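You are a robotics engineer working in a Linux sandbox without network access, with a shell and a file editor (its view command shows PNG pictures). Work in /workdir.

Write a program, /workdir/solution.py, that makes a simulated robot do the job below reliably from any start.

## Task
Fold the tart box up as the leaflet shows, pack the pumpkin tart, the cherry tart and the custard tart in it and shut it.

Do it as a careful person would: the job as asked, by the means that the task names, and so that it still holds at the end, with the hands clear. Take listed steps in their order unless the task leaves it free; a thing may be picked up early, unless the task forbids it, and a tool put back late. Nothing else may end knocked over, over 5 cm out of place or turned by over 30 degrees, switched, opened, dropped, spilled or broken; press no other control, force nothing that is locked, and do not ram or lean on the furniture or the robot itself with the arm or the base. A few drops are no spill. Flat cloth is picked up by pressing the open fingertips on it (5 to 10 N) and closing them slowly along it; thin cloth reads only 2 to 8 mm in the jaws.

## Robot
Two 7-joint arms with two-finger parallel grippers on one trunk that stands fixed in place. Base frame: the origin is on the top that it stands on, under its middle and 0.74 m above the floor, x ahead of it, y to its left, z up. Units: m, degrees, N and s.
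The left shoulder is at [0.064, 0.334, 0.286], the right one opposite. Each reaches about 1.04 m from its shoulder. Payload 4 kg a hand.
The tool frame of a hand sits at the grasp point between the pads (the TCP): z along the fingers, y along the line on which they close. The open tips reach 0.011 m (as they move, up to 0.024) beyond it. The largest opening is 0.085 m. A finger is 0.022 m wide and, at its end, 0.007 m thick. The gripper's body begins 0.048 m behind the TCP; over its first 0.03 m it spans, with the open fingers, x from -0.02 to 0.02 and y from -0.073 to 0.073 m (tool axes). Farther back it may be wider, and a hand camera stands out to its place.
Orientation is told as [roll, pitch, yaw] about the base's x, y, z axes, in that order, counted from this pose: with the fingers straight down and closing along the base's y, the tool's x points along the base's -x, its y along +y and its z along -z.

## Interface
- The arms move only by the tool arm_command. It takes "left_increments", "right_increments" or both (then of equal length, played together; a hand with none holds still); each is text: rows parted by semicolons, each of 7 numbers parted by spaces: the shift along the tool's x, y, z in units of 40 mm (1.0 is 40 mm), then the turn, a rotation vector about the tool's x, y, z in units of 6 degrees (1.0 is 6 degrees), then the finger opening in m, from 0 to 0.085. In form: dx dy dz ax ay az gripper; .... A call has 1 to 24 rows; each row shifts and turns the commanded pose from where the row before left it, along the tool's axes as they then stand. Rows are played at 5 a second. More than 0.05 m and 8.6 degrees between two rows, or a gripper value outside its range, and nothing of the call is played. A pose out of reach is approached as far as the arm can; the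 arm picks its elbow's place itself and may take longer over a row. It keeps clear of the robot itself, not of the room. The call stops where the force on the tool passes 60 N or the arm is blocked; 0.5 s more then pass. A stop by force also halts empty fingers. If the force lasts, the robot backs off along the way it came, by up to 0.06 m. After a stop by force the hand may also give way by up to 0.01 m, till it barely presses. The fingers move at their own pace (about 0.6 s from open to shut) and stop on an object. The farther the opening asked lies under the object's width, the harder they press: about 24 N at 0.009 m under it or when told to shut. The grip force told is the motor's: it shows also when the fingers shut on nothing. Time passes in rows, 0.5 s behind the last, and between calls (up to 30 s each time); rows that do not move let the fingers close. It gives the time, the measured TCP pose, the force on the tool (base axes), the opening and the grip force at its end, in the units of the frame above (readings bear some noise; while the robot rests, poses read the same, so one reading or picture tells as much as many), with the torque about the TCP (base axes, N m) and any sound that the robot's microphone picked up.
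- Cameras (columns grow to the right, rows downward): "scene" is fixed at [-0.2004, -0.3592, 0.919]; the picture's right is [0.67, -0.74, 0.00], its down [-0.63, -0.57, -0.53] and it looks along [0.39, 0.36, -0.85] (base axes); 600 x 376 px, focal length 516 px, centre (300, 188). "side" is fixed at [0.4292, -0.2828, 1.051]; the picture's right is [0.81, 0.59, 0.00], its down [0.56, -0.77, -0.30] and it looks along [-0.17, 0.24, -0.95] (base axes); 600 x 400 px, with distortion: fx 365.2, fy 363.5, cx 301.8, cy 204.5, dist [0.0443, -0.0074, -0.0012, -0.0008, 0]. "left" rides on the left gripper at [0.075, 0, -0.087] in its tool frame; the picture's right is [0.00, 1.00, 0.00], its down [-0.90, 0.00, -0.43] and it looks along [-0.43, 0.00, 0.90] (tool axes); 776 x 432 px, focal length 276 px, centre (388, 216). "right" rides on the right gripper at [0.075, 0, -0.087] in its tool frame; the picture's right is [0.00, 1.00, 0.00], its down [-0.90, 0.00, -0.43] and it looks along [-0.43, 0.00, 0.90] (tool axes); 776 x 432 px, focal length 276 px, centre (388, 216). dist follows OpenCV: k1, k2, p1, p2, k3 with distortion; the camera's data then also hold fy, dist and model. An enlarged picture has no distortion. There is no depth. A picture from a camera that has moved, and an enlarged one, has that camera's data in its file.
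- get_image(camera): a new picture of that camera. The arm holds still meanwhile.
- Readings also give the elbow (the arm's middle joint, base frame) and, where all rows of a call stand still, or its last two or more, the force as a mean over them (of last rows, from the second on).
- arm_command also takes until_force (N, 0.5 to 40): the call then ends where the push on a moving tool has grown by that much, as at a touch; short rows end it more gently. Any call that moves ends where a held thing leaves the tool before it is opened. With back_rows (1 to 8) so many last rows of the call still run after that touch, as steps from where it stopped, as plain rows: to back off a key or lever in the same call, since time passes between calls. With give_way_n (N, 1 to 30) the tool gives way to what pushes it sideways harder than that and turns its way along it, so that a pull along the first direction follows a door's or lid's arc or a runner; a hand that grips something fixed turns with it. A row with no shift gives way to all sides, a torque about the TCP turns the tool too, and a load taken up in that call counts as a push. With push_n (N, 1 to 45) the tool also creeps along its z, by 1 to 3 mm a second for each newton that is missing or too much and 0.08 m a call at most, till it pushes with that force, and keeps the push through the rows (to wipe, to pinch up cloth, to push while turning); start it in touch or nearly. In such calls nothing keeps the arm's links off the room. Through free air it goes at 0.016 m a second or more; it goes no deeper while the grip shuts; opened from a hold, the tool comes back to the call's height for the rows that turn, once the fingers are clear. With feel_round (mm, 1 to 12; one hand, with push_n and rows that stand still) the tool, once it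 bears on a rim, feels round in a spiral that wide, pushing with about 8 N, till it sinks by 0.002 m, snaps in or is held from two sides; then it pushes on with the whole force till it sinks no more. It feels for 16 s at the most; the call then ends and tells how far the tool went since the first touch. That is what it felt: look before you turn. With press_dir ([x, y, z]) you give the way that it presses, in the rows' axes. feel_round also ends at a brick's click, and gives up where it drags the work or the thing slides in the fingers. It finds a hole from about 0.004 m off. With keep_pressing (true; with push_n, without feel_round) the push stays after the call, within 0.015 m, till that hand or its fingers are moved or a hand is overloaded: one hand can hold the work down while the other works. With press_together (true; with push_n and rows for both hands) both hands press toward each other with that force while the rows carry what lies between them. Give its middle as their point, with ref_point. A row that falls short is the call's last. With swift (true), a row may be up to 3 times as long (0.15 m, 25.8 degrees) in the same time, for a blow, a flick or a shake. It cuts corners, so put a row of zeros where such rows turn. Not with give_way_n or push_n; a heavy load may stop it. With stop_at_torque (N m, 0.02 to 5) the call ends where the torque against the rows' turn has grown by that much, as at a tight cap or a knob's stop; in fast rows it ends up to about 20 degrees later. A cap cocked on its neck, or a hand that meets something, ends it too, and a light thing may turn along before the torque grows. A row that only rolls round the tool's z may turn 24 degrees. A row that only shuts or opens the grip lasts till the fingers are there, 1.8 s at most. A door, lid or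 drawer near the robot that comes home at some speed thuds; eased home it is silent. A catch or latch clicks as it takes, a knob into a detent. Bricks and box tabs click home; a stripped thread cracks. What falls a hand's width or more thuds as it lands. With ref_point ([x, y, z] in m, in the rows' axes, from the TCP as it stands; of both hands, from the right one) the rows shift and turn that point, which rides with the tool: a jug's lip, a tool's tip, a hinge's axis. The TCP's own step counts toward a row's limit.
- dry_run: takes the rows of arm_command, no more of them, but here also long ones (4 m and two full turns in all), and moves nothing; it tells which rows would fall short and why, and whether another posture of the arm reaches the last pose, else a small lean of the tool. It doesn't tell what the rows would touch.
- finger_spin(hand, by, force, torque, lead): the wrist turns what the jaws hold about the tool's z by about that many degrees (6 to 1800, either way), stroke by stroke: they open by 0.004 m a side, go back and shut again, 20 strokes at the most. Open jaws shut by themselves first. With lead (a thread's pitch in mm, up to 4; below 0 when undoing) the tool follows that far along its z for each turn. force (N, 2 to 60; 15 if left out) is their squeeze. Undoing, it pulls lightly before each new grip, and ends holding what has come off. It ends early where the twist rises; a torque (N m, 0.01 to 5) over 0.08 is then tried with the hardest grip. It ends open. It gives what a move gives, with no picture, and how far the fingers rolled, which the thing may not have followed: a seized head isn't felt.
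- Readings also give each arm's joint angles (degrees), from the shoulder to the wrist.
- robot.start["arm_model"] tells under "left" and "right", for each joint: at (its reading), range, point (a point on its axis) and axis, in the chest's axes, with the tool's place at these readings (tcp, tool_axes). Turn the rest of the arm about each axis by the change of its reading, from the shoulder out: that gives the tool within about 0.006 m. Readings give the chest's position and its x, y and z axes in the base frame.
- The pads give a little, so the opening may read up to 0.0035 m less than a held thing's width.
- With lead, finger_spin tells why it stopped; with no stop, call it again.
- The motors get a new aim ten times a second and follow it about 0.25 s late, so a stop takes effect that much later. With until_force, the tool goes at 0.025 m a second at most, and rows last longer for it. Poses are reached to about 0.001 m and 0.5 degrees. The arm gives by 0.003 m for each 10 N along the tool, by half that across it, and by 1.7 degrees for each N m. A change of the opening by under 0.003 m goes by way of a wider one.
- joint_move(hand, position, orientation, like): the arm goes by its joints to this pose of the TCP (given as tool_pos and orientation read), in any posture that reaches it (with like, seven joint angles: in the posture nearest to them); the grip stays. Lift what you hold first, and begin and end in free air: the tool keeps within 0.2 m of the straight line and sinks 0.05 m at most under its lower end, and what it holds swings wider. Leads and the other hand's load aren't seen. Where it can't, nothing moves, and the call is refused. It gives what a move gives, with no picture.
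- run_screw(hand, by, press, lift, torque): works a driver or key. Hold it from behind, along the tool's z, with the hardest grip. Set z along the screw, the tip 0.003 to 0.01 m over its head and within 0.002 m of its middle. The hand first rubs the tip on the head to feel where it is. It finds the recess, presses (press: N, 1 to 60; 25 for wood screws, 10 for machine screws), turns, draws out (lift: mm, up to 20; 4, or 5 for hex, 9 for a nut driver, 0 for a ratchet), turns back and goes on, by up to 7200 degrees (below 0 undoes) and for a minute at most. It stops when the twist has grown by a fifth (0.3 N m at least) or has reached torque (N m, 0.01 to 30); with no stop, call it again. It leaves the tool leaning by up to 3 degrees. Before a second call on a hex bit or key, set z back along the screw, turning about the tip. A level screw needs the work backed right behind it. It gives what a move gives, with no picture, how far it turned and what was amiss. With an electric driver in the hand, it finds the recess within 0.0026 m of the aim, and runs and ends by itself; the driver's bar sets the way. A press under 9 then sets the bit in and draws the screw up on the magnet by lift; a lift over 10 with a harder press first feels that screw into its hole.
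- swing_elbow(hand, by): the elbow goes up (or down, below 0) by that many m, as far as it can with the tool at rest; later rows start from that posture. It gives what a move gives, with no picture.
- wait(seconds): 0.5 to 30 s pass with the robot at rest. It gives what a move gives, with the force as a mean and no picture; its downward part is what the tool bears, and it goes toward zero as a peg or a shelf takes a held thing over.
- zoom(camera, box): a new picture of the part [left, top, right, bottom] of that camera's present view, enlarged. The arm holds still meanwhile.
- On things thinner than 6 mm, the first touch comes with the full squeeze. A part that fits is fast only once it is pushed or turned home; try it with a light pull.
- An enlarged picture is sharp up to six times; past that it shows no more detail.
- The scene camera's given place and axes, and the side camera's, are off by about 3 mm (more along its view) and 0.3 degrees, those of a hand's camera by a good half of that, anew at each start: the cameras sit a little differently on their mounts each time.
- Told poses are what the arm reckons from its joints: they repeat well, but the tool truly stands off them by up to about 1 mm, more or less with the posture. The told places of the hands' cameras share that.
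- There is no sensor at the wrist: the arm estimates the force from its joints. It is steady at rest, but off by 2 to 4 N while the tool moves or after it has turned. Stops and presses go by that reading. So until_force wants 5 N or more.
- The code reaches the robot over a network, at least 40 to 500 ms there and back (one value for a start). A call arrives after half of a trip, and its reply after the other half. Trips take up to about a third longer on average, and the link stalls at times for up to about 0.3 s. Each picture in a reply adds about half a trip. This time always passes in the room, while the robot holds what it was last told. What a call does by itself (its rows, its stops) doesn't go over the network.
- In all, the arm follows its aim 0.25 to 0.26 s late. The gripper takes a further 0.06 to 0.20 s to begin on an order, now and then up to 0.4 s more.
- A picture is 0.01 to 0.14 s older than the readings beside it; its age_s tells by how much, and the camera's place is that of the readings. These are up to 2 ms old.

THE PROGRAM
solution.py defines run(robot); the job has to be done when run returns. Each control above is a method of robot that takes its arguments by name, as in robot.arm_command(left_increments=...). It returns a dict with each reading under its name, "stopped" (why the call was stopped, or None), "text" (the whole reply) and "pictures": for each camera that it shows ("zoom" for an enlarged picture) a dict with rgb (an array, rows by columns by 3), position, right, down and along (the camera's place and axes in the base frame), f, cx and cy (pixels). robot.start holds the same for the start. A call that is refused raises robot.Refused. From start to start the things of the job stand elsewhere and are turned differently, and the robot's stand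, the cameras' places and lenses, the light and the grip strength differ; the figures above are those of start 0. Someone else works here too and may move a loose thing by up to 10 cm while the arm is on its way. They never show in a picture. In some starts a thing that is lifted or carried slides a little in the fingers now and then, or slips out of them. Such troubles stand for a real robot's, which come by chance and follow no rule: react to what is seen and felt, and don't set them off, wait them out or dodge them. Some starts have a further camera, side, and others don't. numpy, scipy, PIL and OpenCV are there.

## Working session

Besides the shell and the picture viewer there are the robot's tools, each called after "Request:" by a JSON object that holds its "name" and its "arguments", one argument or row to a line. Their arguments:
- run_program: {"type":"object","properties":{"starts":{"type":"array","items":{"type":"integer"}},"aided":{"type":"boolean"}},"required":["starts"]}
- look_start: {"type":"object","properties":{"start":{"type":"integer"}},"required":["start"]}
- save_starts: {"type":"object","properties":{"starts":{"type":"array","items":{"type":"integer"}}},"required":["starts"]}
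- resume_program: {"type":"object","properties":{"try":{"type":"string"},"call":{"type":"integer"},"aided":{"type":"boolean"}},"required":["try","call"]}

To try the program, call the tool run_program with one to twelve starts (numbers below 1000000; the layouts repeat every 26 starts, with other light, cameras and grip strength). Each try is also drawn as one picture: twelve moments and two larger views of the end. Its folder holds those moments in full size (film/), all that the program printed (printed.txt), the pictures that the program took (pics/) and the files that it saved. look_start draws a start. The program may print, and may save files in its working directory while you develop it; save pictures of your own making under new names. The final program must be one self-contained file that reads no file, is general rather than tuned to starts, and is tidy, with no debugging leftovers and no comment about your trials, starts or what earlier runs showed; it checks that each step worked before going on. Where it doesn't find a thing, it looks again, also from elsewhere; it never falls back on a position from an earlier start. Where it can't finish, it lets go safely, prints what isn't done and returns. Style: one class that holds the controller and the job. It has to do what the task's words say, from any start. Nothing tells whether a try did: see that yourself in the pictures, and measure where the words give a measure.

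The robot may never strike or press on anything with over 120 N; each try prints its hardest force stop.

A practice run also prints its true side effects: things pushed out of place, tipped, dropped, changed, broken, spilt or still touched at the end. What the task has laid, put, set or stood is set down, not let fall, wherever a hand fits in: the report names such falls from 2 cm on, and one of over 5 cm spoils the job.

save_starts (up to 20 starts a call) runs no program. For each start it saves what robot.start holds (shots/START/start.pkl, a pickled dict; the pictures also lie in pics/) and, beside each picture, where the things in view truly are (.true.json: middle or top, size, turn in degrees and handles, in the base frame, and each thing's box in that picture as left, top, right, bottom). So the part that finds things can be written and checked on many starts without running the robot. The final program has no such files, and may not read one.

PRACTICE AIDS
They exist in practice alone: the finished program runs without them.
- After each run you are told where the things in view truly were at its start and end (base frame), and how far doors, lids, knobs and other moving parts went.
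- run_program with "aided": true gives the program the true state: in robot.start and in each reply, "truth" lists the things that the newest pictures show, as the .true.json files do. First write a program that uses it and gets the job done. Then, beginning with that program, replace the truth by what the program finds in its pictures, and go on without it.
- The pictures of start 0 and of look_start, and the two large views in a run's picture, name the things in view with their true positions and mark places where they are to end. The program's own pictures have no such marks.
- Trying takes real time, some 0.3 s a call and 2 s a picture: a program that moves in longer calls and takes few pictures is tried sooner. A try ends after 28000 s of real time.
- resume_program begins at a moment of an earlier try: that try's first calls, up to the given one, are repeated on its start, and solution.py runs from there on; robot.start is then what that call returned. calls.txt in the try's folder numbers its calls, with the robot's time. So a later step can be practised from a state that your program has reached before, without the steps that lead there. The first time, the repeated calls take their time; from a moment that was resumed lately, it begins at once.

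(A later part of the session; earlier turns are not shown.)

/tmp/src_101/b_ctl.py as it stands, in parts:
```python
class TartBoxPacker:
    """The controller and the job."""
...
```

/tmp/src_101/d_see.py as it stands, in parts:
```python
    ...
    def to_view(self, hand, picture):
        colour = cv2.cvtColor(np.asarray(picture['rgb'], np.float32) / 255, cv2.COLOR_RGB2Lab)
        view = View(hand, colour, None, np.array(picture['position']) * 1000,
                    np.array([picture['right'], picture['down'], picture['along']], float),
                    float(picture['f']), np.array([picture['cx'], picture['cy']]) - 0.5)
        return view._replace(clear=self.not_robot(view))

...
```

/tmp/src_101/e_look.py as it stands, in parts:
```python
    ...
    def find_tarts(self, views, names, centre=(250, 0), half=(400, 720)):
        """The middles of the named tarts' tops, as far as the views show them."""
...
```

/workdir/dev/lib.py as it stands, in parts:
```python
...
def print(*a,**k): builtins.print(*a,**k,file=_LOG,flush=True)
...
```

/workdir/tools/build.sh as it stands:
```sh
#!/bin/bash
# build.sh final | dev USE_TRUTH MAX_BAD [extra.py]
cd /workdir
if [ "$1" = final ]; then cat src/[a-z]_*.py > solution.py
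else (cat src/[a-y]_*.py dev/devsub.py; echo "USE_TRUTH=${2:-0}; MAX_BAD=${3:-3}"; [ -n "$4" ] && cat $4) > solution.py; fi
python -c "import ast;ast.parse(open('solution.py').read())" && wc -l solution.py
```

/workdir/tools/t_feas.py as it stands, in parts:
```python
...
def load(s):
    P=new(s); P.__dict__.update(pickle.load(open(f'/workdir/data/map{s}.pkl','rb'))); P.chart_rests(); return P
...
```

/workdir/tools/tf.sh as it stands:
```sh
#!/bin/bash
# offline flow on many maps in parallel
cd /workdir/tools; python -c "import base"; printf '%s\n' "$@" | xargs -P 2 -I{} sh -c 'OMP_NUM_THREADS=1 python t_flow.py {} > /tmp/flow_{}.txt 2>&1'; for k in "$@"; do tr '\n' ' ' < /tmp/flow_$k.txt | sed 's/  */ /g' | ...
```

```bash
cd /workdir; tools/build.sh final; cat > /tmp/t_nb.py <<'E'
import sys, glob, json, pickle, os, numpy as np
from PIL import Image
sys.path.insert(0, '/workdir'); import solution as S
class R: start = pickle.load(open('/workdir/shots/0/start.pkl', 'rb'))
P = S.TartBoxPacker(R()); P.not_robot = lambda v: np.ones(v.colour.shape[:2], bool)
def view(f):
    j = json.load(open(f[:-4] + '.json')); j['rgb'] = np.array(Image.open(f).convert('RGB')); return P.to_view('left' if 'left' in f else 'right', j)
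for run in sys.argv[1:]:
    fs = sorted((f for f in glob.glob(run + '/pics/*.png') if not os.path.basename(f).startswith('000')), key=lambda f: int(os.path.basename(f).split('_')[0]))
    P.pose = np.array([2000., 0, 0]); T = P.find_tarts([view(f) for f in fs[:6]], S.TARTS); out = []
    for f in fs[len(fs) // 2:]:
        j = json.load(open(f[:-4] + '.json')); p = np.array(j['position']) * 1000
        near = min(T.values(), key=lambda t: np.linalg.norm((t - p)[:2]))
        if p[2] < 215 and np.linalg.norm((near - p)[:2]) < 125:
            fd = P.find_tarts([view(f)], S.TARTS, near, 140)
            out.append(','.join(f'{n[:2]}{np.linalg.norm((fd[n] - T[n])[:2]):.0f}' if n in T else n[:2] + '?' for n in fd))
    print(run[-12:], ' | '.join(out))
E
ls -d runs/101_* runs/095_* | OMP_NUM_THREADS=1 xargs -P 2 -n 12 python /tmp/t_nb.py
```

```text
1824 solution.py
Traceback (most recent call last):
  File "/tmp/t_nb.py", line 10, in <module>
    P.pose = np.array([2000., 0, 0]); T = P.find_tarts([view(f) for f in fs[:6]], S.TARTS); out = []
                                          ~~~~~~~~~~~~^^^^^^^^^^^^^^^^^^^^^^^^^^^^^^^^^^^^
  File "/workdir/solution.py", line 1183, in find_tarts
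    for name, point, merit in self.spot_tarts(view, centre, half, BOARD_HEIGHT + TART_TOP):
                              ~~~~~~~~~~~~~~~^^^^^^^^^^^^^^^^^^^^^^^^^^^^^^^^^^^^^^^^^^^^^
  File "/workdir/solution.py", line 1106, in spot_tarts
    laid, valid = self.from_above(view, view.colour, height, corner, cell, shape)
                  ~~~~~~~~~~~~~~~^^^^^^^^^^^^^^^^^^^^^^^^^^^^^^^^^^^^^^^^^^^^^^^^
  File "/workdir/solution.py", line 871, in from_above
    laid, valid = (cv2.warpPerspective(one, warp, shape[::-1], flags=cv2.INTER_LINEAR | cv2.WARP_INVERSE_MAP)
    ^^^^^^^^^^^
  File "/workdir/solution.py", line 871, in <genexpr>
    laid, valid = (cv2.warpPerspective(one, warp, shape[::-1], flags=cv2.INTER_LINEAR | cv2.WARP_INVERSE_MAP)
                   ~~~~~~~~~~~~~~~~~~~^^^^^^^^^^^^^^^^^^^^^^^^^^^^^^^^^^^^^^^^^^^^^^^^^^^^^^^^^^^^^^^^^^^^^^^
cv2.error: OpenCV(4.12.0) :-1: error: (-5:Bad argument) in function 'warpPerspective'
> Overload resolution failed:
>  - src data type = bool is not supported
>  - Expected Ptr<cv::UMat> for argument 'src'

Traceback (most recent call last):
  File "/tmp/t_nb.py", line 10, in <module>
    P.pose = np.array([2000., 0, 0]); T = P.find_tarts([view(f) for f in fs[:6]], S.TARTS); out = []
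                                          ~~~~~~~~~~~~^^^^^^^^^^^^^^^^^^^^^^^^^^^^^^^^^^^^
  File "/workdir/solution.py", line 1183, in find_tarts
    for name, point, merit in self.spot_tarts(view, centre, half, BOARD_HEIGHT + TART_TOP):
                              ~~~~~~~~~~~~~~~^^^^^^^^^^^^^^^^^^^^^^^^^^^^^^^^^^^^^^^^^^^^^
  File "/workdir/solution.py", line 1106, in spot_tarts
    laid, valid = self.from_above(view, view.colour, height, corner, cell, shape)
                  ~~~~~~~~~~~~~~~^^^^^^^^^^^^^^^^^^^^^^^^^^^^^^^^^^^^^^^^^^^^^^^^
  File "/workdir/solution.py", line 871, in from_above
    laid, valid = (cv2.warpPerspective(one, warp, shape[::-1], flags=cv2.INTER_LINEAR | cv2.WARP_INVERSE_MAP)
    ^^^^^^^^^^^
  File "/workdir/solution.py", line 871, in <genexpr>
    laid, valid = (cv2.warpPerspective(one, warp, shape[::-1], flags=cv2.INTER_LINEAR | cv2.WARP_INVERSE_MAP)
                   ~~~~~~~~~~~~~~~~~~~^^^^^^^^^^^^^^^^^^^^^^^^^^^^^^^^^^^^^^^^^^^^^^^^^^^^^^^^^^^^^^^^^^^^^^^
cv2.error: OpenCV(4.12.0) :-1: error: (-5:Bad argument) in function 'warpPerspective'
> Overload resolution failed:
>  - src data type = bool is not supported
>  - Expected Ptr<cv::UMat> for argument 'src'
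```

```bash
cd /workdir; sed -i 's/shape\[:2\], bool)/shape[:2], np.float32)/' /tmp/t_nb.py; ls -d runs/101_* runs/095_* | OMP_NUM_THREADS=1 xargs -P 2 -n 12 python /tmp/t_nb.py
```

```text
101_start210 ch0,pu1 | ch0,pu30 | ch0,pu30 | ch1,pu31 | ch2,pu31 | ch2,pu29 | ch3,pu29 | ch2,pu30 | ch2,pu30
101_start211 ch3,pu3 |  | cu3,ch2 | cu4
101_start213  |  |  | ch2,pu1 | cu2,ch2 | cu1
101_start214  | ch2,pu2 | ch1 | cu2
101_start217 ch6,pu4 |  | ch5 | cu6
101_start218 pu1,ch4 |  | ch2 | cu0,pu317
101_start220 ch3,pu3 | cu2,ch3 | cu1
101_start221  |  | ch2,pu4 |  | cu2,ch1 | cu3
101_start222 pu5 | pu3,ch3 | ch3,pu30 | ch3,pu30 |  | ch2,cu1 | cu2
101_start224  |  | pu3,ch4,cu4 | ch2,cu2 |  | cu2
101_start226  |  |  |  | ch5,pu1 | ch5,pu1 | ch2,pu4 | cu3,ch3 | cu3
101_start228  | ch1,pu2 | cu1,ch1 | cu1
095_start182 cu0,ch1,pu4 | cu4,ch3 | cu3
095_start183 pu4,ch5 | ch2,cu3 | ch77,cu3 | ch77 | cu3
095_start186 ch1,pu1 | ch1 | cu2
095_start189 pu3,ch3,cu5 | ch56,cu3 | ch57,cu4 | cu3 | 
095_start190  |  |  |  | pu2,ch3 | ch1,cu2 | cu1
095_start193  |  | pu4,ch5 |  | ch6,cu2 | cu58 | cu60
095_start197 pu1,ch0 |  | ch1 | cu1
095_start199  |  |  |  | pu3,ch4 | ch1,cu1 | cu2
095_start201 ch1 | ch1 | ch2,pu2 | ch1 | cu2
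095_start204  |  | cu3,ch3,pu1 | ch0 | cu3
095_start206  |  |  | 
095_start207  | pu3,ch2 | ch2,cu3 | ch3,cu3 | cu5
```

```bash
cd /workdir; timeout 240 tools/tf.sh 0 7 | cut -c1-400; tools/build.sh final; awk 'length>120' solution.py | wc -l
```

```text
start 0 plan 2 5.2 1 plan 2 5.1 1 plan 17 17.0 4 plan 11 8.1 2 plan 11 8.1 2 plan 11 8.1 2 plan 11 8.1 2 The tabs of the inner wall were not heard to click home. T 684 pics 135 cpu 65 

start 7 plan 2 14.9 2 plan 2 1000007.4 1 plan 17 54.3 9 the right side wall ['travel', 'travel_alone', 'shift_box'] {'rightr': -21} plan 11 24.0 4 plan 11 24.0 4 plan 11 24.0 4 plan 11 24.0 4 The tabs of the inner wall were not heard to click home. T 821 pics 155 cpu 47 

1824 solution.py
0
```

Request:
{"name": "run_program", "arguments": {
  "starts": [210,229,231,232,233,236,239,241,243,247,250,253]
}}

```text
start 210: the program ran to its end; ended at 772 s after 410 calls; force stops 0; side effects: none; picture: runs/102_start210/film.png
truly, at the start (base frame, m): tart box middle [0.243, 0.115, 0.002], turned 48.0 degrees; pumpkin tart middle [0.316, -0.194, 0.019], turned 80.0 degrees; tart box inside top [0.242, 0.116, 0.003], turned 48.0 degrees; cherry tart middle [0.231, -0.179, 0.019], turned 80.0 degrees; custard tart middle [0.147, -0.165, 0.019], turned 80.0 degrees; tart box right front ear middle [0.386, 0.127, 0.002], turned to -0.0 degrees (shut 90.0, open 0.0); tart box inner wall middle [0.351, 0.018, 0.002], turned to 0.0 degrees (shut 90.0, open 0.0); tart box wall top middle [0.333, 0.034, 0.002], turned to -0.0 degrees (shut 90.0, open 0.0); tart box front wall middle [0.315, 0.05, 0.002], turned to -0.0 degrees (shut 90.0, open 0.0); tart box right side middle [0.313, 0.193, 0.002], turned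 to 0.0 degrees (shut 90.0, open 0.0); tart box left front ear middle [0.247, -0.029, 0.002], turned to -0.0 degrees (shut 90.0, open 0.0); tart board middle [0.231, -0.179, 0.005], turned 80.0 degrees; tart box right back ear middle [0.24, 0.257, 0.002], turned to 0.0 degrees (shut 90.0, open 0.0)
truly, at the end (base frame, m): tart box middle [0.324, 0.005, 0.002], turned -105.0 degrees; pumpkin tart middle [0.332, -0.042, 0.012], turned 74.0 degrees; tart box inside top [0.325, 0.004, 0.003], turned -105.0 degrees; cherry tart middle [0.356, 0.04, 0.012], turned 74.0 degrees; custard tart middle [0.299, 0.012, 0.012], turned 85.0 degrees; tart board middle [0.231, -0.179, 0.005], turned 80.0 degrees; tart box right lid wing middle [0.304, -0.073, 0.025], turned to 87.2 degrees (shut 90.0, open 0.0); tart box right side middle [0.301, -0.077, 0.022], turned to 89.1 degrees (shut 90.0, open 0.0); tart box right back ear middle [0.378, -0.074, 0.022], turned to 90.0 degrees (shut 90.0, open 0.0); tart box lid middle [0.328, 0.003, 0.04], turned to 91.1 degrees (shut 90.0, open 0.0); tart box wall top middle [0.253, 0.024, 0.043], turned to 82.0 degrees (shut 90.0, open 0.0); tart box back wall middle [0.397, -0.016, 0.022], turned to 90.6 degrees (shut 90.0, open 0.0); tart box left back ear middle [0.409, 0.044, 0.022], turned to 94.6 degrees (shut 90.0, open 0.0); tart box left lid wing middle [0.347, 0.081, 0.025], turned to 87.2 degrees (shut 90.0, open 0.0); tart box left side middle [0.346, 0.086, 0.022], turned to 89.3 degrees (shut 90.0, open 0.0); tart box lid flap middle [0.262, 0.022, 0.022], turned to 100.0 degrees (shut 90.0, open 0.0)
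truly, parts that move: tart box right front ear turns from 90 (shut) to 0 (open) degrees: -0 at the start, -6.2 to 154.3 on the way, 89.5 at the end; tart box inner wall turns from 90 (shut) to 0 (open) degrees: 0 at the start, 0 to 108.9 on the way, 96.9 at the end; tart box wall top turns from 90 (shut) to 0 (open) degrees: -0 at the start, -0 to 97.7 on the way, 82 at the end; tart box front wall turns from 90 (shut) to 0 (open) degrees: -0 at the start, -0.1 to 90.1 on the way, 89.3 at the end; tart box right side turns from 90 (shut) to 0 (open) degrees: 0 at the start, 0 to 137.3 on the way, 89.1 at the end; tart box left front ear turns from 90 (shut) to 0 (open) degrees: -0 at the start, -3 to 155.1 on the way, 89.5 at the end; tart box right back ear turns from 90 (shut) to 0 (open) degrees: 0 at the start, -6.2 to 160 on the way, 90 at the end; tart box back wall turns from 90 (shut) to 0 (open) degrees: -0 at the start, -0.4 to 90.6 on the way, 90.6 at the end

start 229: the program ran to its end; ended at 735 s after 414 calls; force stops 0; side effects: none; picture: runs/102_start229/film.png
truly, at the start (base frame, m): tart box middle [0.285, 0.164, 0.002], turned 54.0 degrees; pumpkin tart middle [0.32, -0.161, 0.019], turned -165.0 degrees; tart box inside top [0.284, 0.165, 0.003], turned 54.0 degrees; cherry tart middle [0.343, -0.244, 0.019], turned -165.0 degrees; custard tart middle [0.366, -0.327, 0.019], turned -165.0 degrees; tart box right front ear middle [0.426, 0.191, 0.002], turned to -0.0 degrees (shut 90.0, open 0.0); tart box wall top middle [0.384, 0.093, 0.002], turned to -0.0 degrees (shut 90.0, open 0.0); tart box front wall middle [0.364, 0.107, 0.002], turned to -0.0 degrees (shut 90.0, open 0.0); tart box inner wall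 middle [0.403, 0.079, 0.002], turned to 0.0 degrees (shut 90.0, open 0.0); tart board middle [0.343, -0.244, 0.005], turned -165.0 degrees; tart box right side middle [0.346, 0.249, 0.002], turned to 0.0 degrees (shut 90.0, open 0.0); tart box left front ear middle [0.305, 0.021, 0.002], turned to -0.0 degrees (shut 90.0, open 0.0); tart box right back ear middle [0.267, 0.305, 0.002], turned to 0.0 degrees (shut 90.0, open 0.0); tart box left side middle [0.224, 0.079, 0.002], turned to 0.0 degrees (shut 90.0, open 0.0); tart box back wall middle [0.206, 0.22, 0.002], turned to -0.0 degrees (shut 90.0, open 0.0); tart box left back ear middle [0.146, 0.135, 0.002], turned to 0.0 degrees (shut 90.0, open 0.0)
truly, at the end (base frame, m): tart box middle [0.343, 0.042, 0.002], turned 75.0 degrees; pumpkin tart middle [0.333, 0.086, 0.012], turned -169.0 degrees; tart box inside top [0.341, 0.042, 0.003], turned 75.0 degrees; cherry tart middle [0.31, 0.006, 0.012], turned -169.0 degrees; custard tart middle [0.369, 0.034, 0.012], turned 160.0 degrees; tart box wall top middle [0.414, 0.023, 0.043], turned to 83.7 degrees (shut 90.0, open 0.0); tart box lid middle [0.338, 0.043, 0.04], turned to 91.3 degrees (shut 90.0, open 0.0); tart box inner wall middle [0.41, 0.024, 0.023], turned to 95.2 degrees (shut 90.0, open 0.0); tart box lid flap middle [0.404, 0.026, 0.022], turned to 99.2 degrees (shut 90.0, open 0.0); tart box front wall middle [0.417, 0.022, 0.022], turned to 89.3 degrees (shut 90.0, open 0.0); tart box right front ear middle [0.429, 0.08, 0.022], turned to 89.5 degrees (shut 90.0, open 0.0); tart box left front ear middle [0.399, -0.034, 0.022], turned to 89.5 degrees (shut 90.0, open 0.0); tart box right lid wing middle [0.361, 0.12, 0.025], turned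 to 87.2 degrees (shut 90.0, open 0.0); tart box left lid wing middle [0.32, -0.035, 0.025], turned to 87.2 degrees (shut 90.0, open 0.0); tart box right side middle [0.364, 0.123, 0.022], turned to 89.2 degrees (shut 90.0, open 0.0); tart box left side middle [0.321, -0.04, 0.022], turned to 89.2 degrees (shut 90.0, open 0.0)
truly, parts that move: tart box right front ear turns from 90 (shut) to 0 (open) degrees: -0 at the start, -8.1 to 154.6 on the way, 89.5 at the end; tart box wall top turns from 90 (shut) to 0 (open) degrees: -0 at the start, -0.1 to 97.9 on the way, 83.7 at the end; tart box front wall turns from 90 (shut) to 0 (open) degrees: -0 at the start, -0.1 to 90.6 on the way, 89.3 at the end; tart box inner wall turns from 90 (shut) to 0 (open) degrees: 0 at the start, 0 to 108.8 on the way, 95.2 at the end; tart box right side turns from 90 (shut) to 0 (open) degrees: 0 at the start, 0 to 138.2 on the way, 89.2 at the end; tart box left front ear turns from 90 (shut) to 0 (open) degrees: -0 at the start, -2.6 to 151.4 on the way, 89.5 at the end; tart box right back ear turns from 90 (shut) to 0 (open) degrees: 0 at the start, -8.1 to 161.9 on the way, 91.6 at the end; tart box left side turns from 90 (shut) to 0 (open) degrees: 0 at the start, 0 to 135.6 on the way, 89.2 at the end

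start 231: the program ran to its end; ended at 862 s after 443 calls; force stops 0; side effects: none; picture: runs/102_start231/film.png
truly, at the start (base frame, m): tart box middle [0.204, 0.154, 0.002], turned 20.0 degrees; pumpkin tart middle [0.09, -0.201, 0.019], turned -83.0 degrees; tart box inside top [0.203, 0.155, 0.003], turned 20.0 degrees; cherry tart middle [0.175, -0.192, 0.019], turned -83.0 degrees; custard tart middle [0.261, -0.182, 0.019], turned -83.0 degrees; tart box right front ear middle [0.336, 0.097, 0.002], turned to -0.0 degrees (shut 90.0, open 0.0); tart box inner wall middle [0.253, 0.018, 0.002], turned to 0.0 degrees (shut 90.0, open 0.0); tart box right side middle [0.302, 0.19, 0.002], turned to 0.0 degrees (shut 90.0, open 0.0); tart box wall top middle [0.245, 0.04, 0.002], turned to -0.0 degrees (shut 90.0, open 0.0); tart box front wall middle [0.237, 0.062, 0.002], turned to -0.0 degrees (shut 90.0, open 0.0); tart box right back ear middle [0.269, 0.28, 0.002], turned to 0.0 degrees (shut 90.0, open 0.0); tart box left front ear middle [0.14, 0.025, 0.002], turned to -0.0 degrees (shut 90.0, open 0.0); tart box back wall middle [0.17, 0.245, 0.002], turned to -0.0 degrees (shut 90.0, open 0.0); tart box left side middle [0.106, 0.118, 0.002], turned to 0.0 degrees (shut 90.0, open 0.0); tart board middle [0.175, -0.192, 0.005], turned -83.0 degrees
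truly, at the end (base frame, m): tart box middle [0.323, 0.006, 0.002], turned -99.0 degrees; pumpkin tart middle [0.337, -0.042, 0.012], turned 37.0 degrees; tart box inside top [0.324, 0.006, 0.003], turned -99.0 degrees; cherry tart middle [0.35, 0.044, 0.012], turned -142.0 degrees; custard tart middle [0.298, 0.01, 0.012], turned -73.0 degrees; tart box right lid wing middle [0.312, -0.073, 0.025], turned to 87.2 degrees (shut 90.0, open 0.0); tart box right side middle [0.309, -0.077, 0.022], turned to 89.2 degrees (shut 90.0, open 0.0); tart box right back ear middle [0.385, -0.066, 0.022], turned to 91.0 degrees (shut 90.0, open 0.0); tart board middle [0.175, -0.192, 0.005], turned -83.0 degrees; tart box lid middle [0.327, 0.005, 0.04], turned to 91.1 degrees (shut 90.0, open 0.0); tart box right front ear middle [0.241, -0.04, 0.022], turned to 89.5 degrees (shut 90.0, open 0.0); tart box wall top middle [0.25, 0.018, 0.043], turned to 81.4 degrees (shut 90.0, open 0.0); tart box back wall middle [0.398, -0.006, 0.022], turned to 90.6 degrees (shut 90.0, open 0.0); tart box left back ear middle [0.404, 0.055, 0.022], turned to 91.9 degrees (shut 90.0, open 0.0); tart box left lid wing middle [0.338, 0.085, 0.025], turned to 87.2 degrees (shut 90.0, open 0.0); tart box left side middle [0.336, 0.089, 0.022], turned to 89.2 degrees (shut 90.0, open 0.0)
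truly, parts that move: tart box right front ear turns from 90 (shut) to 0 (open) degrees: -0 at the start, -7.4 to 155.3 on the way, 89.5 at the end; tart box inner wall turns from 90 (shut) to 0 (open) degrees: 0 at the start, 0 to 108.9 on the way, 97.4 at the end; tart box right side turns from 90 (shut) to 0 (open) degrees: 0 at the start, 0 to 137.9 on the way, 89.2 at the end; tart box wall top turns from 90 (shut) to 0 (open) degrees: -0 at the start, -0 to 97.8 on the way, 81.4 at the end; tart box front wall turns from 90 (shut) to 0 (open) degrees: -0 at the start, -0.2 to 90.2 on the way, 89.3 at the end; tart box right back ear turns from 90 (shut) to 0 (open) degrees: 0 at the start, -7.4 to 160.3 on the way, 91 at the end; tart box left front ear turns from 90 (shut) to 0 (open) degrees: -0 at the start, -10.3 to 152.2 on the way, 89.5 at the end; tart box back wall turns from 90 (shut) to 0 (open) degrees: -0 at the start, -0.4 to 90.6 on the way, 90.6 at the end
the cherry tart: the fingers did not come down beside the tart

start 232: the program ran to its end; ended at 781 s after 459 calls; force stops 0; side effects: none; picture: runs/102_start232/film.png
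truly, at the start (base frame, m): tart box middle [0.153, 0.198, 0.002], turned -146.0 degrees; pumpkin tart middle [0.438, 0.472, 0.019], turned 156.0 degrees; tart box inside top [0.154, 0.196, 0.003], turned -146.0 degrees; cherry tart middle [0.403, 0.393, 0.019], turned 156.0 degrees; custard tart middle [0.367, 0.315, 0.019], turned 156.0 degrees; tart box leaflet middle [0.463, -0.077, 0.133], turned -129.0 degrees; tart box left lid wing middle [0.339, 0.091, 0.002], turned to 0.0 degrees (shut 90.0, open 0.0); tart box lid flap middle [0.307, -0.032, 0.002], turned to 0.0 degrees (shut 90.0, open 0.0); tart box lid middle [0.258, 0.041, 0.002], turned to 0.0 degrees (shut 90.0, open 0.0); tart board middle [0.403, 0.393, 0.005], turned 156.0 degrees; tart box left back ear middle [0.293, 0.176, 0.002], turned to 0.0 degrees (shut 90.0, open 0.0); tart box back wall middle [0.207, 0.117, 0.002], turned to -0.0 degrees (shut 90.0, open 0.0); tart box right lid wing middle [0.181, -0.015, 0.002], turned to 0.0 degrees (shut 90.0, open 0.0); tart box right back ear middle [0.12, 0.059, 0.002], turned to 0.0 degrees (shut 90.0, open 0.0); tart box left side middle [0.24, 0.256, 0.002], turned to 0.0 degrees (shut 90.0, open 0.0); tart box left front ear middle [0.184, 0.338, 0.002], turned to -0.0 degrees (shut 90.0, open 0.0)
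truly, at the end (base frame, m): tart box middle [0.221, 0.083, 0.002], turned 24.0 degrees; tart box inside top [0.22, 0.084, 0.003], turned 24.0 degrees; cherry tart middle [0.173, 0.085, 0.012], turned 159.0 degrees; custard tart middle [0.231, 0.06, 0.012], turned 148.0 degrees; tart box wall top middle [0.25, 0.016, 0.043], turned to 83.7 degrees (shut 90.0, open 0.0); tart box lid middle [0.219, 0.087, 0.041], turned to 91.1 degrees (shut 90.0, open 0.0); tart box front wall middle [0.252, 0.013, 0.022], turned to 89.3 degrees (shut 90.0, open 0.0); tart box inner wall middle [0.249, 0.019, 0.023], turned to 95.3 degrees (shut 90.0, open 0.0); tart box lid flap middle [0.246, 0.024, 0.023], turned to 98.2 degrees (shut 90.0, open 0.0); tart box leaflet middle [0.463, -0.077, 0.133], turned -129.0 degrees; tart box right lid wing middle [0.293, 0.117, 0.025], turned to 87.2 degrees (shut 90.0, open 0.0); tart box right side middle [0.298, 0.117, 0.022], turned to 89.2 degrees (shut 90.0, open 0.0); tart box back wall middle [0.19, 0.153, 0.022], turned to 90.4 degrees (shut 90.0, open 0.0); tart box right front ear middle [0.304, 0.039, 0.022], turned to 89.5 degrees (shut 90.0, open 0.0); tart box left lid wing middle [0.146, 0.053, 0.025], turned to 87.2 degrees (shut 90.0, open 0.0); tart box left side middle [0.144, 0.049, 0.022], turned to 89.1 degrees (shut 90.0, open 0.0)
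truly, parts that move: tart box left lid wing turns from 90 (shut) to 0 (open) degrees: 0 at the start, 0 to 98.6 on the way, 87.2 at the end; tart box lid flap turns from 90 (shut) to 0 (open) degrees: 0 at the start, 0 to 171.6 on the way, 98.2 at the end; tart box lid turns from 90 (shut) to 0 (open) degrees: 0 at the start, -0.7 to 91.1 on the way, 91.1 at the end; tart box left back ear turns from 90 (shut) to 0 (open) degrees: 0 at the start, -3 to 158.2 on the way, 90.1 at the end; tart box back wall turns from 90 (shut) to 0 (open) degrees: -0 at the start, -0.3 to 90.4 on the way, 90.4 at the end; tart box right lid wing turns from 90 (shut) to 0 (open) degrees: 0 at the start, 0 to 95 on the way, 87.2 at the end; tart box right back ear turns from 90 (shut) to 0 (open) degrees: 0 at the start, -3.7 to 163.8 on the way, 92.5 at the end; tart box left side turns from 90 (shut) to 0 (open) degrees: 0 at the start, 0 to 135.8 on the way, 89.1 at the end

start 233: the program ran to its end; ended at 824 s after 428 calls; force stops 1, the hardest at 60 N; side effects: none; picture: runs/102_start233/film.png
truly, at the start (base frame, m): tart box middle [0.209, 0.102, 0.002], turned -34.0 degrees; pumpkin tart middle [0.232, -0.26, 0.019], turned -124.0 degrees; tart box inside top [0.21, 0.103, 0.003], turned -34.0 degrees; cherry tart middle [0.303, -0.308, 0.019], turned -124.0 degrees; custard tart middle [0.374, -0.356, 0.019], turned -124.0 degrees; tart board middle [0.303, -0.308, 0.005], turned -124.0 degrees; tart box right back ear middle [0.35, 0.123, 0.002], turned to 0.0 degrees (shut 90.0, open 0.0); tart box right side middle [0.296, 0.043, 0.002], turned to 0.0 degrees (shut 90.0, open 0.0); tart box right lid wing middle [0.396, 0.207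, 0.002], turned to 0.0 degrees (shut 90.0, open 0.0); tart box right front ear middle [0.24, -0.039, 0.002], turned to -0.0 degrees (shut 90.0, open 0.0); tart box back wall middle [0.264, 0.182, 0.002], turned to -0.0 degrees (shut 90.0, open 0.0); tart box lid middle [0.316, 0.258, 0.002], turned to 0.0 degrees (shut 90.0, open 0.0)
truly, at the end (base frame, m): tart box middle [0.37, -0.01, 0.002], turned 10.0 degrees; pumpkin tart middle [0.406, 0.019, 0.012], turned -134.0 degrees; tart box inside top [0.369, -0.009, 0.003], turned 10.0 degrees; cherry tart middle [0.324, 0.002, 0.012], turned -134.0 degrees; custard tart middle [0.372, -0.038, 0.012], turned -64.0 degrees; tart box wall top middle [0.383, -0.083, 0.043], turned to 81.7 degrees (shut 90.0, open 0.0); tart board middle [0.303, -0.308, 0.005], turned -124.0 degrees; tart box left front ear middle [0.325, -0.093, 0.022], turned to 89.5 degrees (shut 90.0, open 0.0); tart box front wall middle [0.384, -0.086, 0.022], turned to 89.3 degrees (shut 90.0, open 0.0); tart box inner wall middle [0.382, -0.079, 0.023], turned to 97.2 degrees (shut 90.0, open 0.0); tart box lid flap middle [0.381, -0.072, 0.023], turned to 102.2 degrees (shut 90.0, open 0.0); tart box lid middle [0.369, -0.006, 0.041], turned to 91.0 degrees (shut 90.0, open 0.0); tart box right front ear middle [0.441, -0.072, 0.022], turned to 89.5 degrees (shut 90.0, open 0.0); tart box left lid wing middle [0.29, -0.023, 0.025], turned to 87.2 degrees (shut 90.0, open 0.0); tart box left side middle [0.287, -0.026, 0.022], turned to 89.2 degrees (shut 90.0, open 0.0); tart box right lid wing middle [0.448, 0.006, 0.025], turned to 87.2 degrees (shut 90.0, open 0.0)
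truly, parts that move: tart box right back ear turns from 90 (shut) to 0 (open) degrees: 0 at the start, -5.5 to 159 on the way, 90.4 at the end; tart box right side turns from 90 (shut) to 0 (open) degrees: 0 at the start, 0 to 137 on the way, 89.1 at the end; tart box right lid wing turns from 90 (shut) to 0 (open) degrees: 0 at the start, 0 to 96.9 on the way, 87.2 at the end; tart box right front ear turns from 90 (shut) to 0 (open) degrees: -0 at the start, -5.6 to 154.1 on the way, 89.5 at the end; tart box back wall turns from 90 (shut) to 0 (open) degrees: -0 at the start, -0.7 to 75 on the way, 45.5 at the end; tart box lid turns from 90 (shut) to 0 (open) degrees: 0 at the start, -1.9 to 91 on the way, 91 at the end; tart box lid flap turns from 90 (shut) to 0 (open) degrees: 0 at the start, -0.1 to 171.4 on the way, 102.2 at the end; tart box left back ear turns from 90 (shut) to 0 (open) degrees: 0 at the start, 0 to 164.8 on the way, 93.9 at the end
the left side wall: stopped in row 10 (left hand): the force on the tool passed its limit at 60 N (the readings are from after the stop); the commanded pose is now the measured one

start 236: the program ran to its end; ended at 808 s after 424 calls; force stops 0; side effects: none; picture: runs/102_start236/film.png
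truly, at the start (base frame, m): tart box middle [0.243, 0.115, 0.002], turned 48.0 degrees; pumpkin tart middle [0.316, -0.194, 0.019], turned 80.0 degrees; tart box inside top [0.242, 0.116, 0.003], turned 48.0 degrees; cherry tart middle [0.231, -0.179, 0.019], turned 80.0 degrees; custard tart middle [0.147, -0.165, 0.019], turned 80.0 degrees; tart box right front ear middle [0.386, 0.127, 0.002], turned to -0.0 degrees (shut 90.0, open 0.0); tart box inner wall middle [0.351, 0.018, 0.002], turned to 0.0 degrees (shut 90.0, open 0.0); tart box wall top middle [0.333, 0.034, 0.002], turned to -0.0 degrees (shut 90.0, open 0.0); tart box front wall middle [0.315, 0.05, 0.002], turned to -0.0 degrees (shut 90.0, open 0.0); tart box right side middle [0.313, 0.193, 0.002], turned to 0.0 degrees (shut 90.0, open 0.0); tart board middle [0.231, -0.179, 0.005], turned 80.0 degrees; tart box left front ear middle [0.247, -0.029, 0.002], turned to -0.0 degrees (shut 90.0, open 0.0); tart box left side middle [0.173, 0.037, 0.002], turned to 0.0 degrees (shut 90.0, open 0.0); tart box right back ear middle [0.24, 0.257, 0.002], turned to 0.0 degrees (shut 90.0, open 0.0); tart box back wall middle [0.17, 0.18, 0.002], turned to -0.0 degrees (shut 90.0, open 0.0)
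truly, at the end (base frame, m): tart box middle [0.325, 0.004, 0.002], turned -103.0 degrees; pumpkin tart middle [0.335, -0.043, 0.012], turned 78.0 degrees; tart box inside top [0.327, 0.004, 0.003], turned -103.0 degrees; cherry tart middle [0.352, 0.041, 0.012], turned 78.0 degrees; custard tart middle [0.299, 0.01, 0.012], turned 89.0 degrees; tart board middle [0.231, -0.179, 0.005], turned 80.0 degrees; tart box right lid wing middle [0.31, -0.074, 0.025], turned to 87.2 degrees (shut 90.0, open 0.0); tart box right side middle [0.307, -0.078, 0.022], turned to 89.2 degrees (shut 90.0, open 0.0); tart box right back ear middle [0.383, -0.071, 0.022], turned to 91.8 degrees (shut 90.0, open 0.0); tart box lid middle [0.33, 0.003, 0.04], turned to 91.1 degrees (shut 90.0, open 0.0); tart box wall top middle [0.254, 0.02, 0.043], turned to 82.9 degrees (shut 90.0, open 0.0); tart box right front ear middle [0.241, -0.037, 0.022], turned to 89.5 degrees (shut 90.0, open 0.0); tart box back wall middle [0.4, -0.012, 0.022], turned to 90.7 degrees (shut 90.0, open 0.0); tart box left back ear middle [0.409, 0.048, 0.022], turned to 92.4 degrees (shut 90.0, open 0.0); tart box left lid wing middle [0.345, 0.082, 0.025], turned to 87.2 degrees (shut 90.0, open 0.0); tart box left side middle [0.344, 0.087, 0.022], turned to 89.2 degrees (shut 90.0, open 0.0)
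truly, parts that move: tart box right front ear turns from 90 (shut) to 0 (open) degrees: -0 at the start, -6.2 to 154.5 on the way, 89.5 at the end; tart box inner wall turns from 90 (shut) to 0 (open) degrees: 0 at the start, 0 to 108.5 on the way, 96.1 at the end; tart box wall top turns from 90 (shut) to 0 (open) degrees: -0 at the start, -0.1 to 97.7 on the way, 82.9 at the end; tart box front wall turns from 90 (shut) to 0 (open) degrees: -0 at the start, -0.1 to 89.9 on the way, 89.3 at the end; tart box right side turns from 90 (shut) to 0 (open) degrees: 0 at the start, 0 to 137.3 on the way, 89.2 at the end; tart box left front ear turns from 90 (shut) to 0 (open) degrees: -0 at the start, -5.4 to 154.6 on the way, 89.5 at the end; tart box left side turns from 90 (shut) to 0 (open) degrees: 0 at the start, 0 to 136.9 on the way, 89.2 at the end; tart box right back ear turns from 90 (shut) to 0 (open) degrees: 0 at the start, -6.2 to 162.3 on the way, 91.8 at the end

start 239: the program ran to its end; ended at 788 s after 405 calls; force stops 0; side effects: none; picture: runs/102_start239/film.png
truly, at the start (base frame, m): tart box middle [0.319, 0.124, 0.002], turned 72.0 degrees; pumpkin tart middle [0.381, -0.138, 0.019], turned 75.0 degrees; tart box inside top [0.317, 0.125, 0.003], turned 72.0 degrees; cherry tart middle [0.298, -0.116, 0.019], turned 75.0 degrees; custard tart middle [0.215, -0.093, 0.019], turned 75.0 degrees; tart box right front ear middle [0.446, 0.192, 0.002], turned to -0.0 degrees (shut 90.0, open 0.0); tart board middle [0.298, -0.116, 0.005], turned 75.0 degrees; tart box right side middle [0.352, 0.224, 0.002], turned to 0.0 degrees (shut 90.0, open 0.0); tart box front wall middle [0.411, 0.094, 0.002],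 turned to -0.0 degrees (shut 90.0, open 0.0); tart box wall top middle [0.434, 0.086, 0.002], turned to -0.0 degrees (shut 90.0, open 0.0); tart box inner wall middle [0.456, 0.079, 0.002], turned to -0.0 degrees (shut 90.0, open 0.0); tart box left front ear middle [0.38, -0.006, 0.002], turned to -0.0 degrees (shut 90.0, open 0.0); tart box right back ear middle [0.26, 0.254, 0.002], turned to 0.0 degrees (shut 90.0, open 0.0); tart box back wall middle [0.227, 0.155, 0.002], turned to -0.0 degrees (shut 90.0, open 0.0); tart box left side middle [0.286, 0.025, 0.002], turned to 0.0 degrees (shut 90.0, open 0.0); tart box right lid wing middle [0.167, 0.275, 0.002], turned to 0.0 degrees (shut 90.0, open 0.0)
truly, at the end (base frame, m): tart box middle [0.376, 0.092, 0.002], turned 72.0 degrees; pumpkin tart middle [0.369, 0.137, 0.012], turned 67.0 degrees; tart box inside top [0.374, 0.093, 0.003], turned 72.0 degrees; cherry tart middle [0.345, 0.058, 0.012], turned 66.0 degrees; custard tart middle [0.403, 0.085, 0.012], turned 78.0 degrees; tart box wall top middle [0.446, 0.07, 0.043], turned to 82.0 degrees (shut 90.0, open 0.0); tart box lid middle [0.372, 0.094, 0.04], turned to 91.1 degrees (shut 90.0, open 0.0); tart box lid flap middle [0.436, 0.073, 0.022], turned to 99.9 degrees (shut 90.0, open 0.0); tart box inner wall middle [0.442, 0.071, 0.023], turned to 96.9 degrees (shut 90.0, open 0.0); tart box front wall middle [0.449, 0.069, 0.022], turned to 89.3 degrees (shut 90.0, open 0.0); tart box right front ear middle [0.464, 0.125, 0.022], turned to 89.5 degrees (shut 90.0, open 0.0); tart box left front ear middle [0.428, 0.014, 0.022], turned to 89.5 degrees (shut 90.0, open 0.0); tart box right lid wing middle [0.399, 0.169, 0.025], turned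 to 87.2 degrees (shut 90.0, open 0.0); tart box left lid wing middle [0.349, 0.017, 0.025], turned to 87.2 degrees (shut 90.0, open 0.0); tart box right side middle [0.402, 0.172, 0.022], turned to 89.2 degrees (shut 90.0, open 0.0); tart box left side middle [0.35, 0.012, 0.022], turned to 89.3 degrees (shut 90.0, open 0.0)
truly, parts that move: tart box right front ear turns from 90 (shut) to 0 (open) degrees: -0 at the start, -5.6 to 153.7 on the way, 89.5 at the end; tart box right side turns from 90 (shut) to 0 (open) degrees: 0 at the start, 0 to 137 on the way, 89.2 at the end; tart box front wall turns from 90 (shut) to 0 (open) degrees: -0 at the start, -0.1 to 89.9 on the way, 89.3 at the end; tart box wall top turns from 90 (shut) to 0 (open) degrees: -0 at the start, -0 to 97.4 on the way, 82 at the end; tart box inner wall turns from 90 (shut) to 0 (open) degrees: -0 at the start, -0 to 108.7 on the way, 96.9 at the end; tart box left front ear turns from 90 (shut) to 0 (open) degrees: -0 at the start, -6.5 to 150.1 on the way, 89.5 at the end; tart box right back ear turns from 90 (shut) to 0 (open) degrees: 0 at the start, -5.6 to 161.8 on the way, 92 at the end; tart box back wall turns from 90 (shut) to 0 (open) degrees: -0 at the start, -0.3 to 68.6 on the way, 45.1 at the end

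start 241: the program ran to its end; ended at 192 s after 85 calls; force stops 0; side effects: none; picture: runs/102_start241/film.png
truly, at the start (base frame, m): tart box middle [0.114, 0.179, 0.002], turned -132.0 degrees; pumpkin tart middle [0.299, 0.386, 0.019], turned -63.0 degrees; tart box inside top [0.116, 0.178, 0.003], turned -132.0 degrees; cherry tart middle [0.375, 0.425, 0.019], turned -63.0 degrees; custard tart middle [0.452, 0.464, 0.019], turned -63.0 degrees; tart box leaflet middle [0.461, -0.044, 0.133], turned -137.0 degrees; tart box lid flap middle [0.321, -0.004, 0.002], turned to 0.0 degrees (shut 90.0, open 0.0); tart box left lid wing middle [0.321, 0.123, 0.002], turned to 0.0 degrees (shut 90.0, open 0.0); tart box lid middle [0.256, 0.054, 0.002], turned to 0.0 degrees (shut 90.0, open 0.0); tart box left back ear middle [0.256, 0.193, 0.002], turned to 0.0 degrees (shut 90.0, open 0.0); tart box right lid wing middle [0.195, -0.019, 0.002], turned to 0.0 degrees (shut 90.0, open 0.0); tart box back wall middle [0.187, 0.115, 0.002], turned to -0.0 degrees (shut 90.0, open 0.0); tart board middle [0.375, 0.425, 0.005], turned -63.0 degrees; tart box right back ear middle [0.117, 0.037, 0.002], turned to 0.0 degrees (shut 90.0, open 0.0); tart box left side middle [0.184, 0.258, 0.002], turned to 0.0 degrees (shut 90.0, open 0.0); tart box right side middle [0.045, 0.101, 0.002], turned to 0.0 degrees (shut 90.0, open 0.0)
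truly, at the end (base frame, m): tart box middle [0.133, 0.125, 0.002], turned 128.0 degrees; pumpkin tart middle [0.297, 0.389, 0.019], turned -64.0 degrees; tart box inside top [0.132, 0.124, 0.003], turned 128.0 degrees; cherry tart middle [0.375, 0.427, 0.019], turned -64.0 degrees; custard tart middle [0.452, 0.464, 0.019], turned -64.0 degrees; tart box right side middle [0.079, 0.193, 0.022], turned to 81.3 degrees (shut 90.0, open 0.0); tart box right front ear middle [0.157, 0.255, 0.022], turned to -0.9 degrees (shut 90.0, open 0.0); tart box right back ear middle [0.003, 0.134, 0.022], turned to -0.9 degrees (shut 90.0, open 0.0); tart box front wall middle [0.209, 0.185, 0.002], turned to 0.2 degrees (shut 90.0, open 0.0); tart box wall top middle [0.228, 0.2, 0.002], turned to 0.0 degrees (shut 90.0, open 0.0); tart box inner wall middle [0.247, 0.214, 0.002], turned to -0.0 degrees (shut 90.0, open 0.0); tart box back wall middle [0.056, 0.065, 0.002], turned to -0.1 degrees (shut 90.0, open 0.0); tart board middle [0.375, 0.427, 0.005], turned -64.0 degrees; tart box left side middle [0.198, 0.042, 0.002], turned to 0.5 degrees (shut 90.0, open 0.0); tart box left front ear middle [0.275, 0.104, 0.002], turned to 0.1 degrees (shut 90.0, open 0.0); tart box right lid wing middle [-0.077, 0.081, 0.002], turned to 0.4 degrees (shut 90.0, open 0.0)
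truly, parts that move: tart box lid flap turns from 90 (shut) to 0 (open) degrees: 0 at the start, 0 to 0.2 on the way, 0.2 at the end; tart box left lid wing turns from 90 (shut) to 0 (open) degrees: 0 at the start, 0 to 0.3 on the way, 0.3 at the end; tart box lid turns from 90 (shut) to 0 (open) degrees: 0 at the start, -0.1 to 0 on the way, -0.1 at the end; tart box left back ear turns from 90 (shut) to 0 (open) degrees: 0 at the start, 0 to 1.5 on the way, 1 at the end; tart box right lid wing turns from 90 (shut) to 0 (open) degrees: 0 at the start, 0 to 0.5 on the way, 0.4 at the end; tart box back wall turns from 90 (shut) to 0 (open) degrees: -0 at the start, -0.1 to 0.4 on the way, -0.1 at the end; tart box right back ear turns from 90 (shut) to 0 (open) degrees: 0 at the start, -4.4 to 0.2 on the way, -0.9 at the end; tart box left side turns from 90 (shut) to 0 (open) degrees: 0 at the start, 0 to 0.5 on the way, 0.5 at the end
the left side wall: a place was out of reach
the left side wall: a place was out of reach
the left side wall: a place was out of reach
the left side wall: a place was out of reach
the left side wall: a place was out of reach
the left side wall: a place was out of reach
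the left side wall: a place was out of reach
the left side wall: a place was out of reach
Not done: the left side wall, the right back ear, the left back ear, the left front ear, the right front ear, the front wall, the right wing, the left wing, the flap, the back wall, the lid, the pumpkin tart, the cherry tart, the custard tart, the wings, the lid shut

start 243: the program ran to its end; ended at 688 s after 411 calls; force stops 0; side effects: none; picture: runs/102_start243/film.png
truly, at the start (base frame, m): tart box middle [0.201, 0.089, 0.002], turned 67.0 degrees; pumpkin tart middle [0.236, -0.339, 0.019], turned 6.0 degrees; tart box inside top [0.2, 0.089, 0.003], turned 67.0 degrees; cherry tart middle [0.227, -0.254, 0.019], turned 6.0 degrees; custard tart middle [0.218, -0.168, 0.019], turned 6.0 degrees; tart board middle [0.227, -0.254, 0.005], turned 6.0 degrees; tart box inner wall middle [0.334, 0.031, 0.002], turned to 0.0 degrees (shut 90.0, open 0.0); tart box wall top middle [0.313, 0.041, 0.002], turned to 0.0 degrees (shut 90.0, open 0.0); tart box left front ear middle [0.251, -0.046, 0.002], turned to -0.0 degrees (shut 90.0, open 0.0); tart box front wall middle [0.291, 0.05, 0.002], turned to -0.0 degrees (shut 90.0, open 0.0); tart box right front ear middle [0.334, 0.145, 0.002], turned to -0.0 degrees (shut 90.0, open 0.0); tart box left side middle [0.16, -0.007, 0.002], turned to 0.0 degrees (shut 90.0, open 0.0); tart box right side middle [0.243, 0.185, 0.002], turned to 0.0 degrees (shut 90.0, open 0.0); tart box left back ear middle [0.071, 0.031, 0.002], turned to 0.0 degrees (shut 90.0, open 0.0); tart box back wall middle [0.112, 0.127, 0.002], turned to -0.0 degrees (shut 90.0, open 0.0); tart box right back ear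 middle [0.154, 0.223, 0.002], turned to 0.0 degrees (shut 90.0, open 0.0)
truly, at the end (base frame, m): tart box middle [0.321, -0.004, 0.002], turned -104.0 degrees; pumpkin tart middle [0.335, -0.048, 0.012], turned -38.0 degrees; tart box inside top [0.323, -0.004, 0.003], turned -104.0 degrees; cherry tart middle [0.352, 0.032, 0.012], turned 1.0 degrees; custard tart middle [0.296, 0.003, 0.012], turned 13.0 degrees; tart board middle [0.227, -0.254, 0.005], turned 6.0 degrees; tart box right lid wing middle [0.304, -0.082, 0.025], turned to 87.2 degrees (shut 90.0, open 0.0); tart box right side middle [0.301, -0.086, 0.022], turned to 89.2 degrees (shut 90.0, open 0.0); tart box right back ear middle [0.378, -0.081, 0.022], turned to 90.0 degrees (shut 90.0, open 0.0); tart box lid middle [0.326, -0.005, 0.04], turned to 91.2 degrees (shut 90.0, open 0.0); tart box wall top middle [0.25, 0.014, 0.043], turned to 81.8 degrees (shut 90.0, open 0.0); tart box right front ear middle [0.236, -0.043, 0.022], turned to 89.5 degrees (shut 90.0, open 0.0); tart box back wall middle [0.395, -0.022, 0.022], turned to 90.6 degrees (shut 90.0, open 0.0); tart box left back ear middle [0.407, 0.038, 0.022], turned to 90.0 degrees (shut 90.0, open 0.0); tart box left lid wing middle [0.343, 0.073, 0.025], turned to 87.2 degrees (shut 90.0, open 0.0); tart box left side middle [0.341, 0.078, 0.022], turned to 89.2 degrees (shut 90.0, open 0.0)
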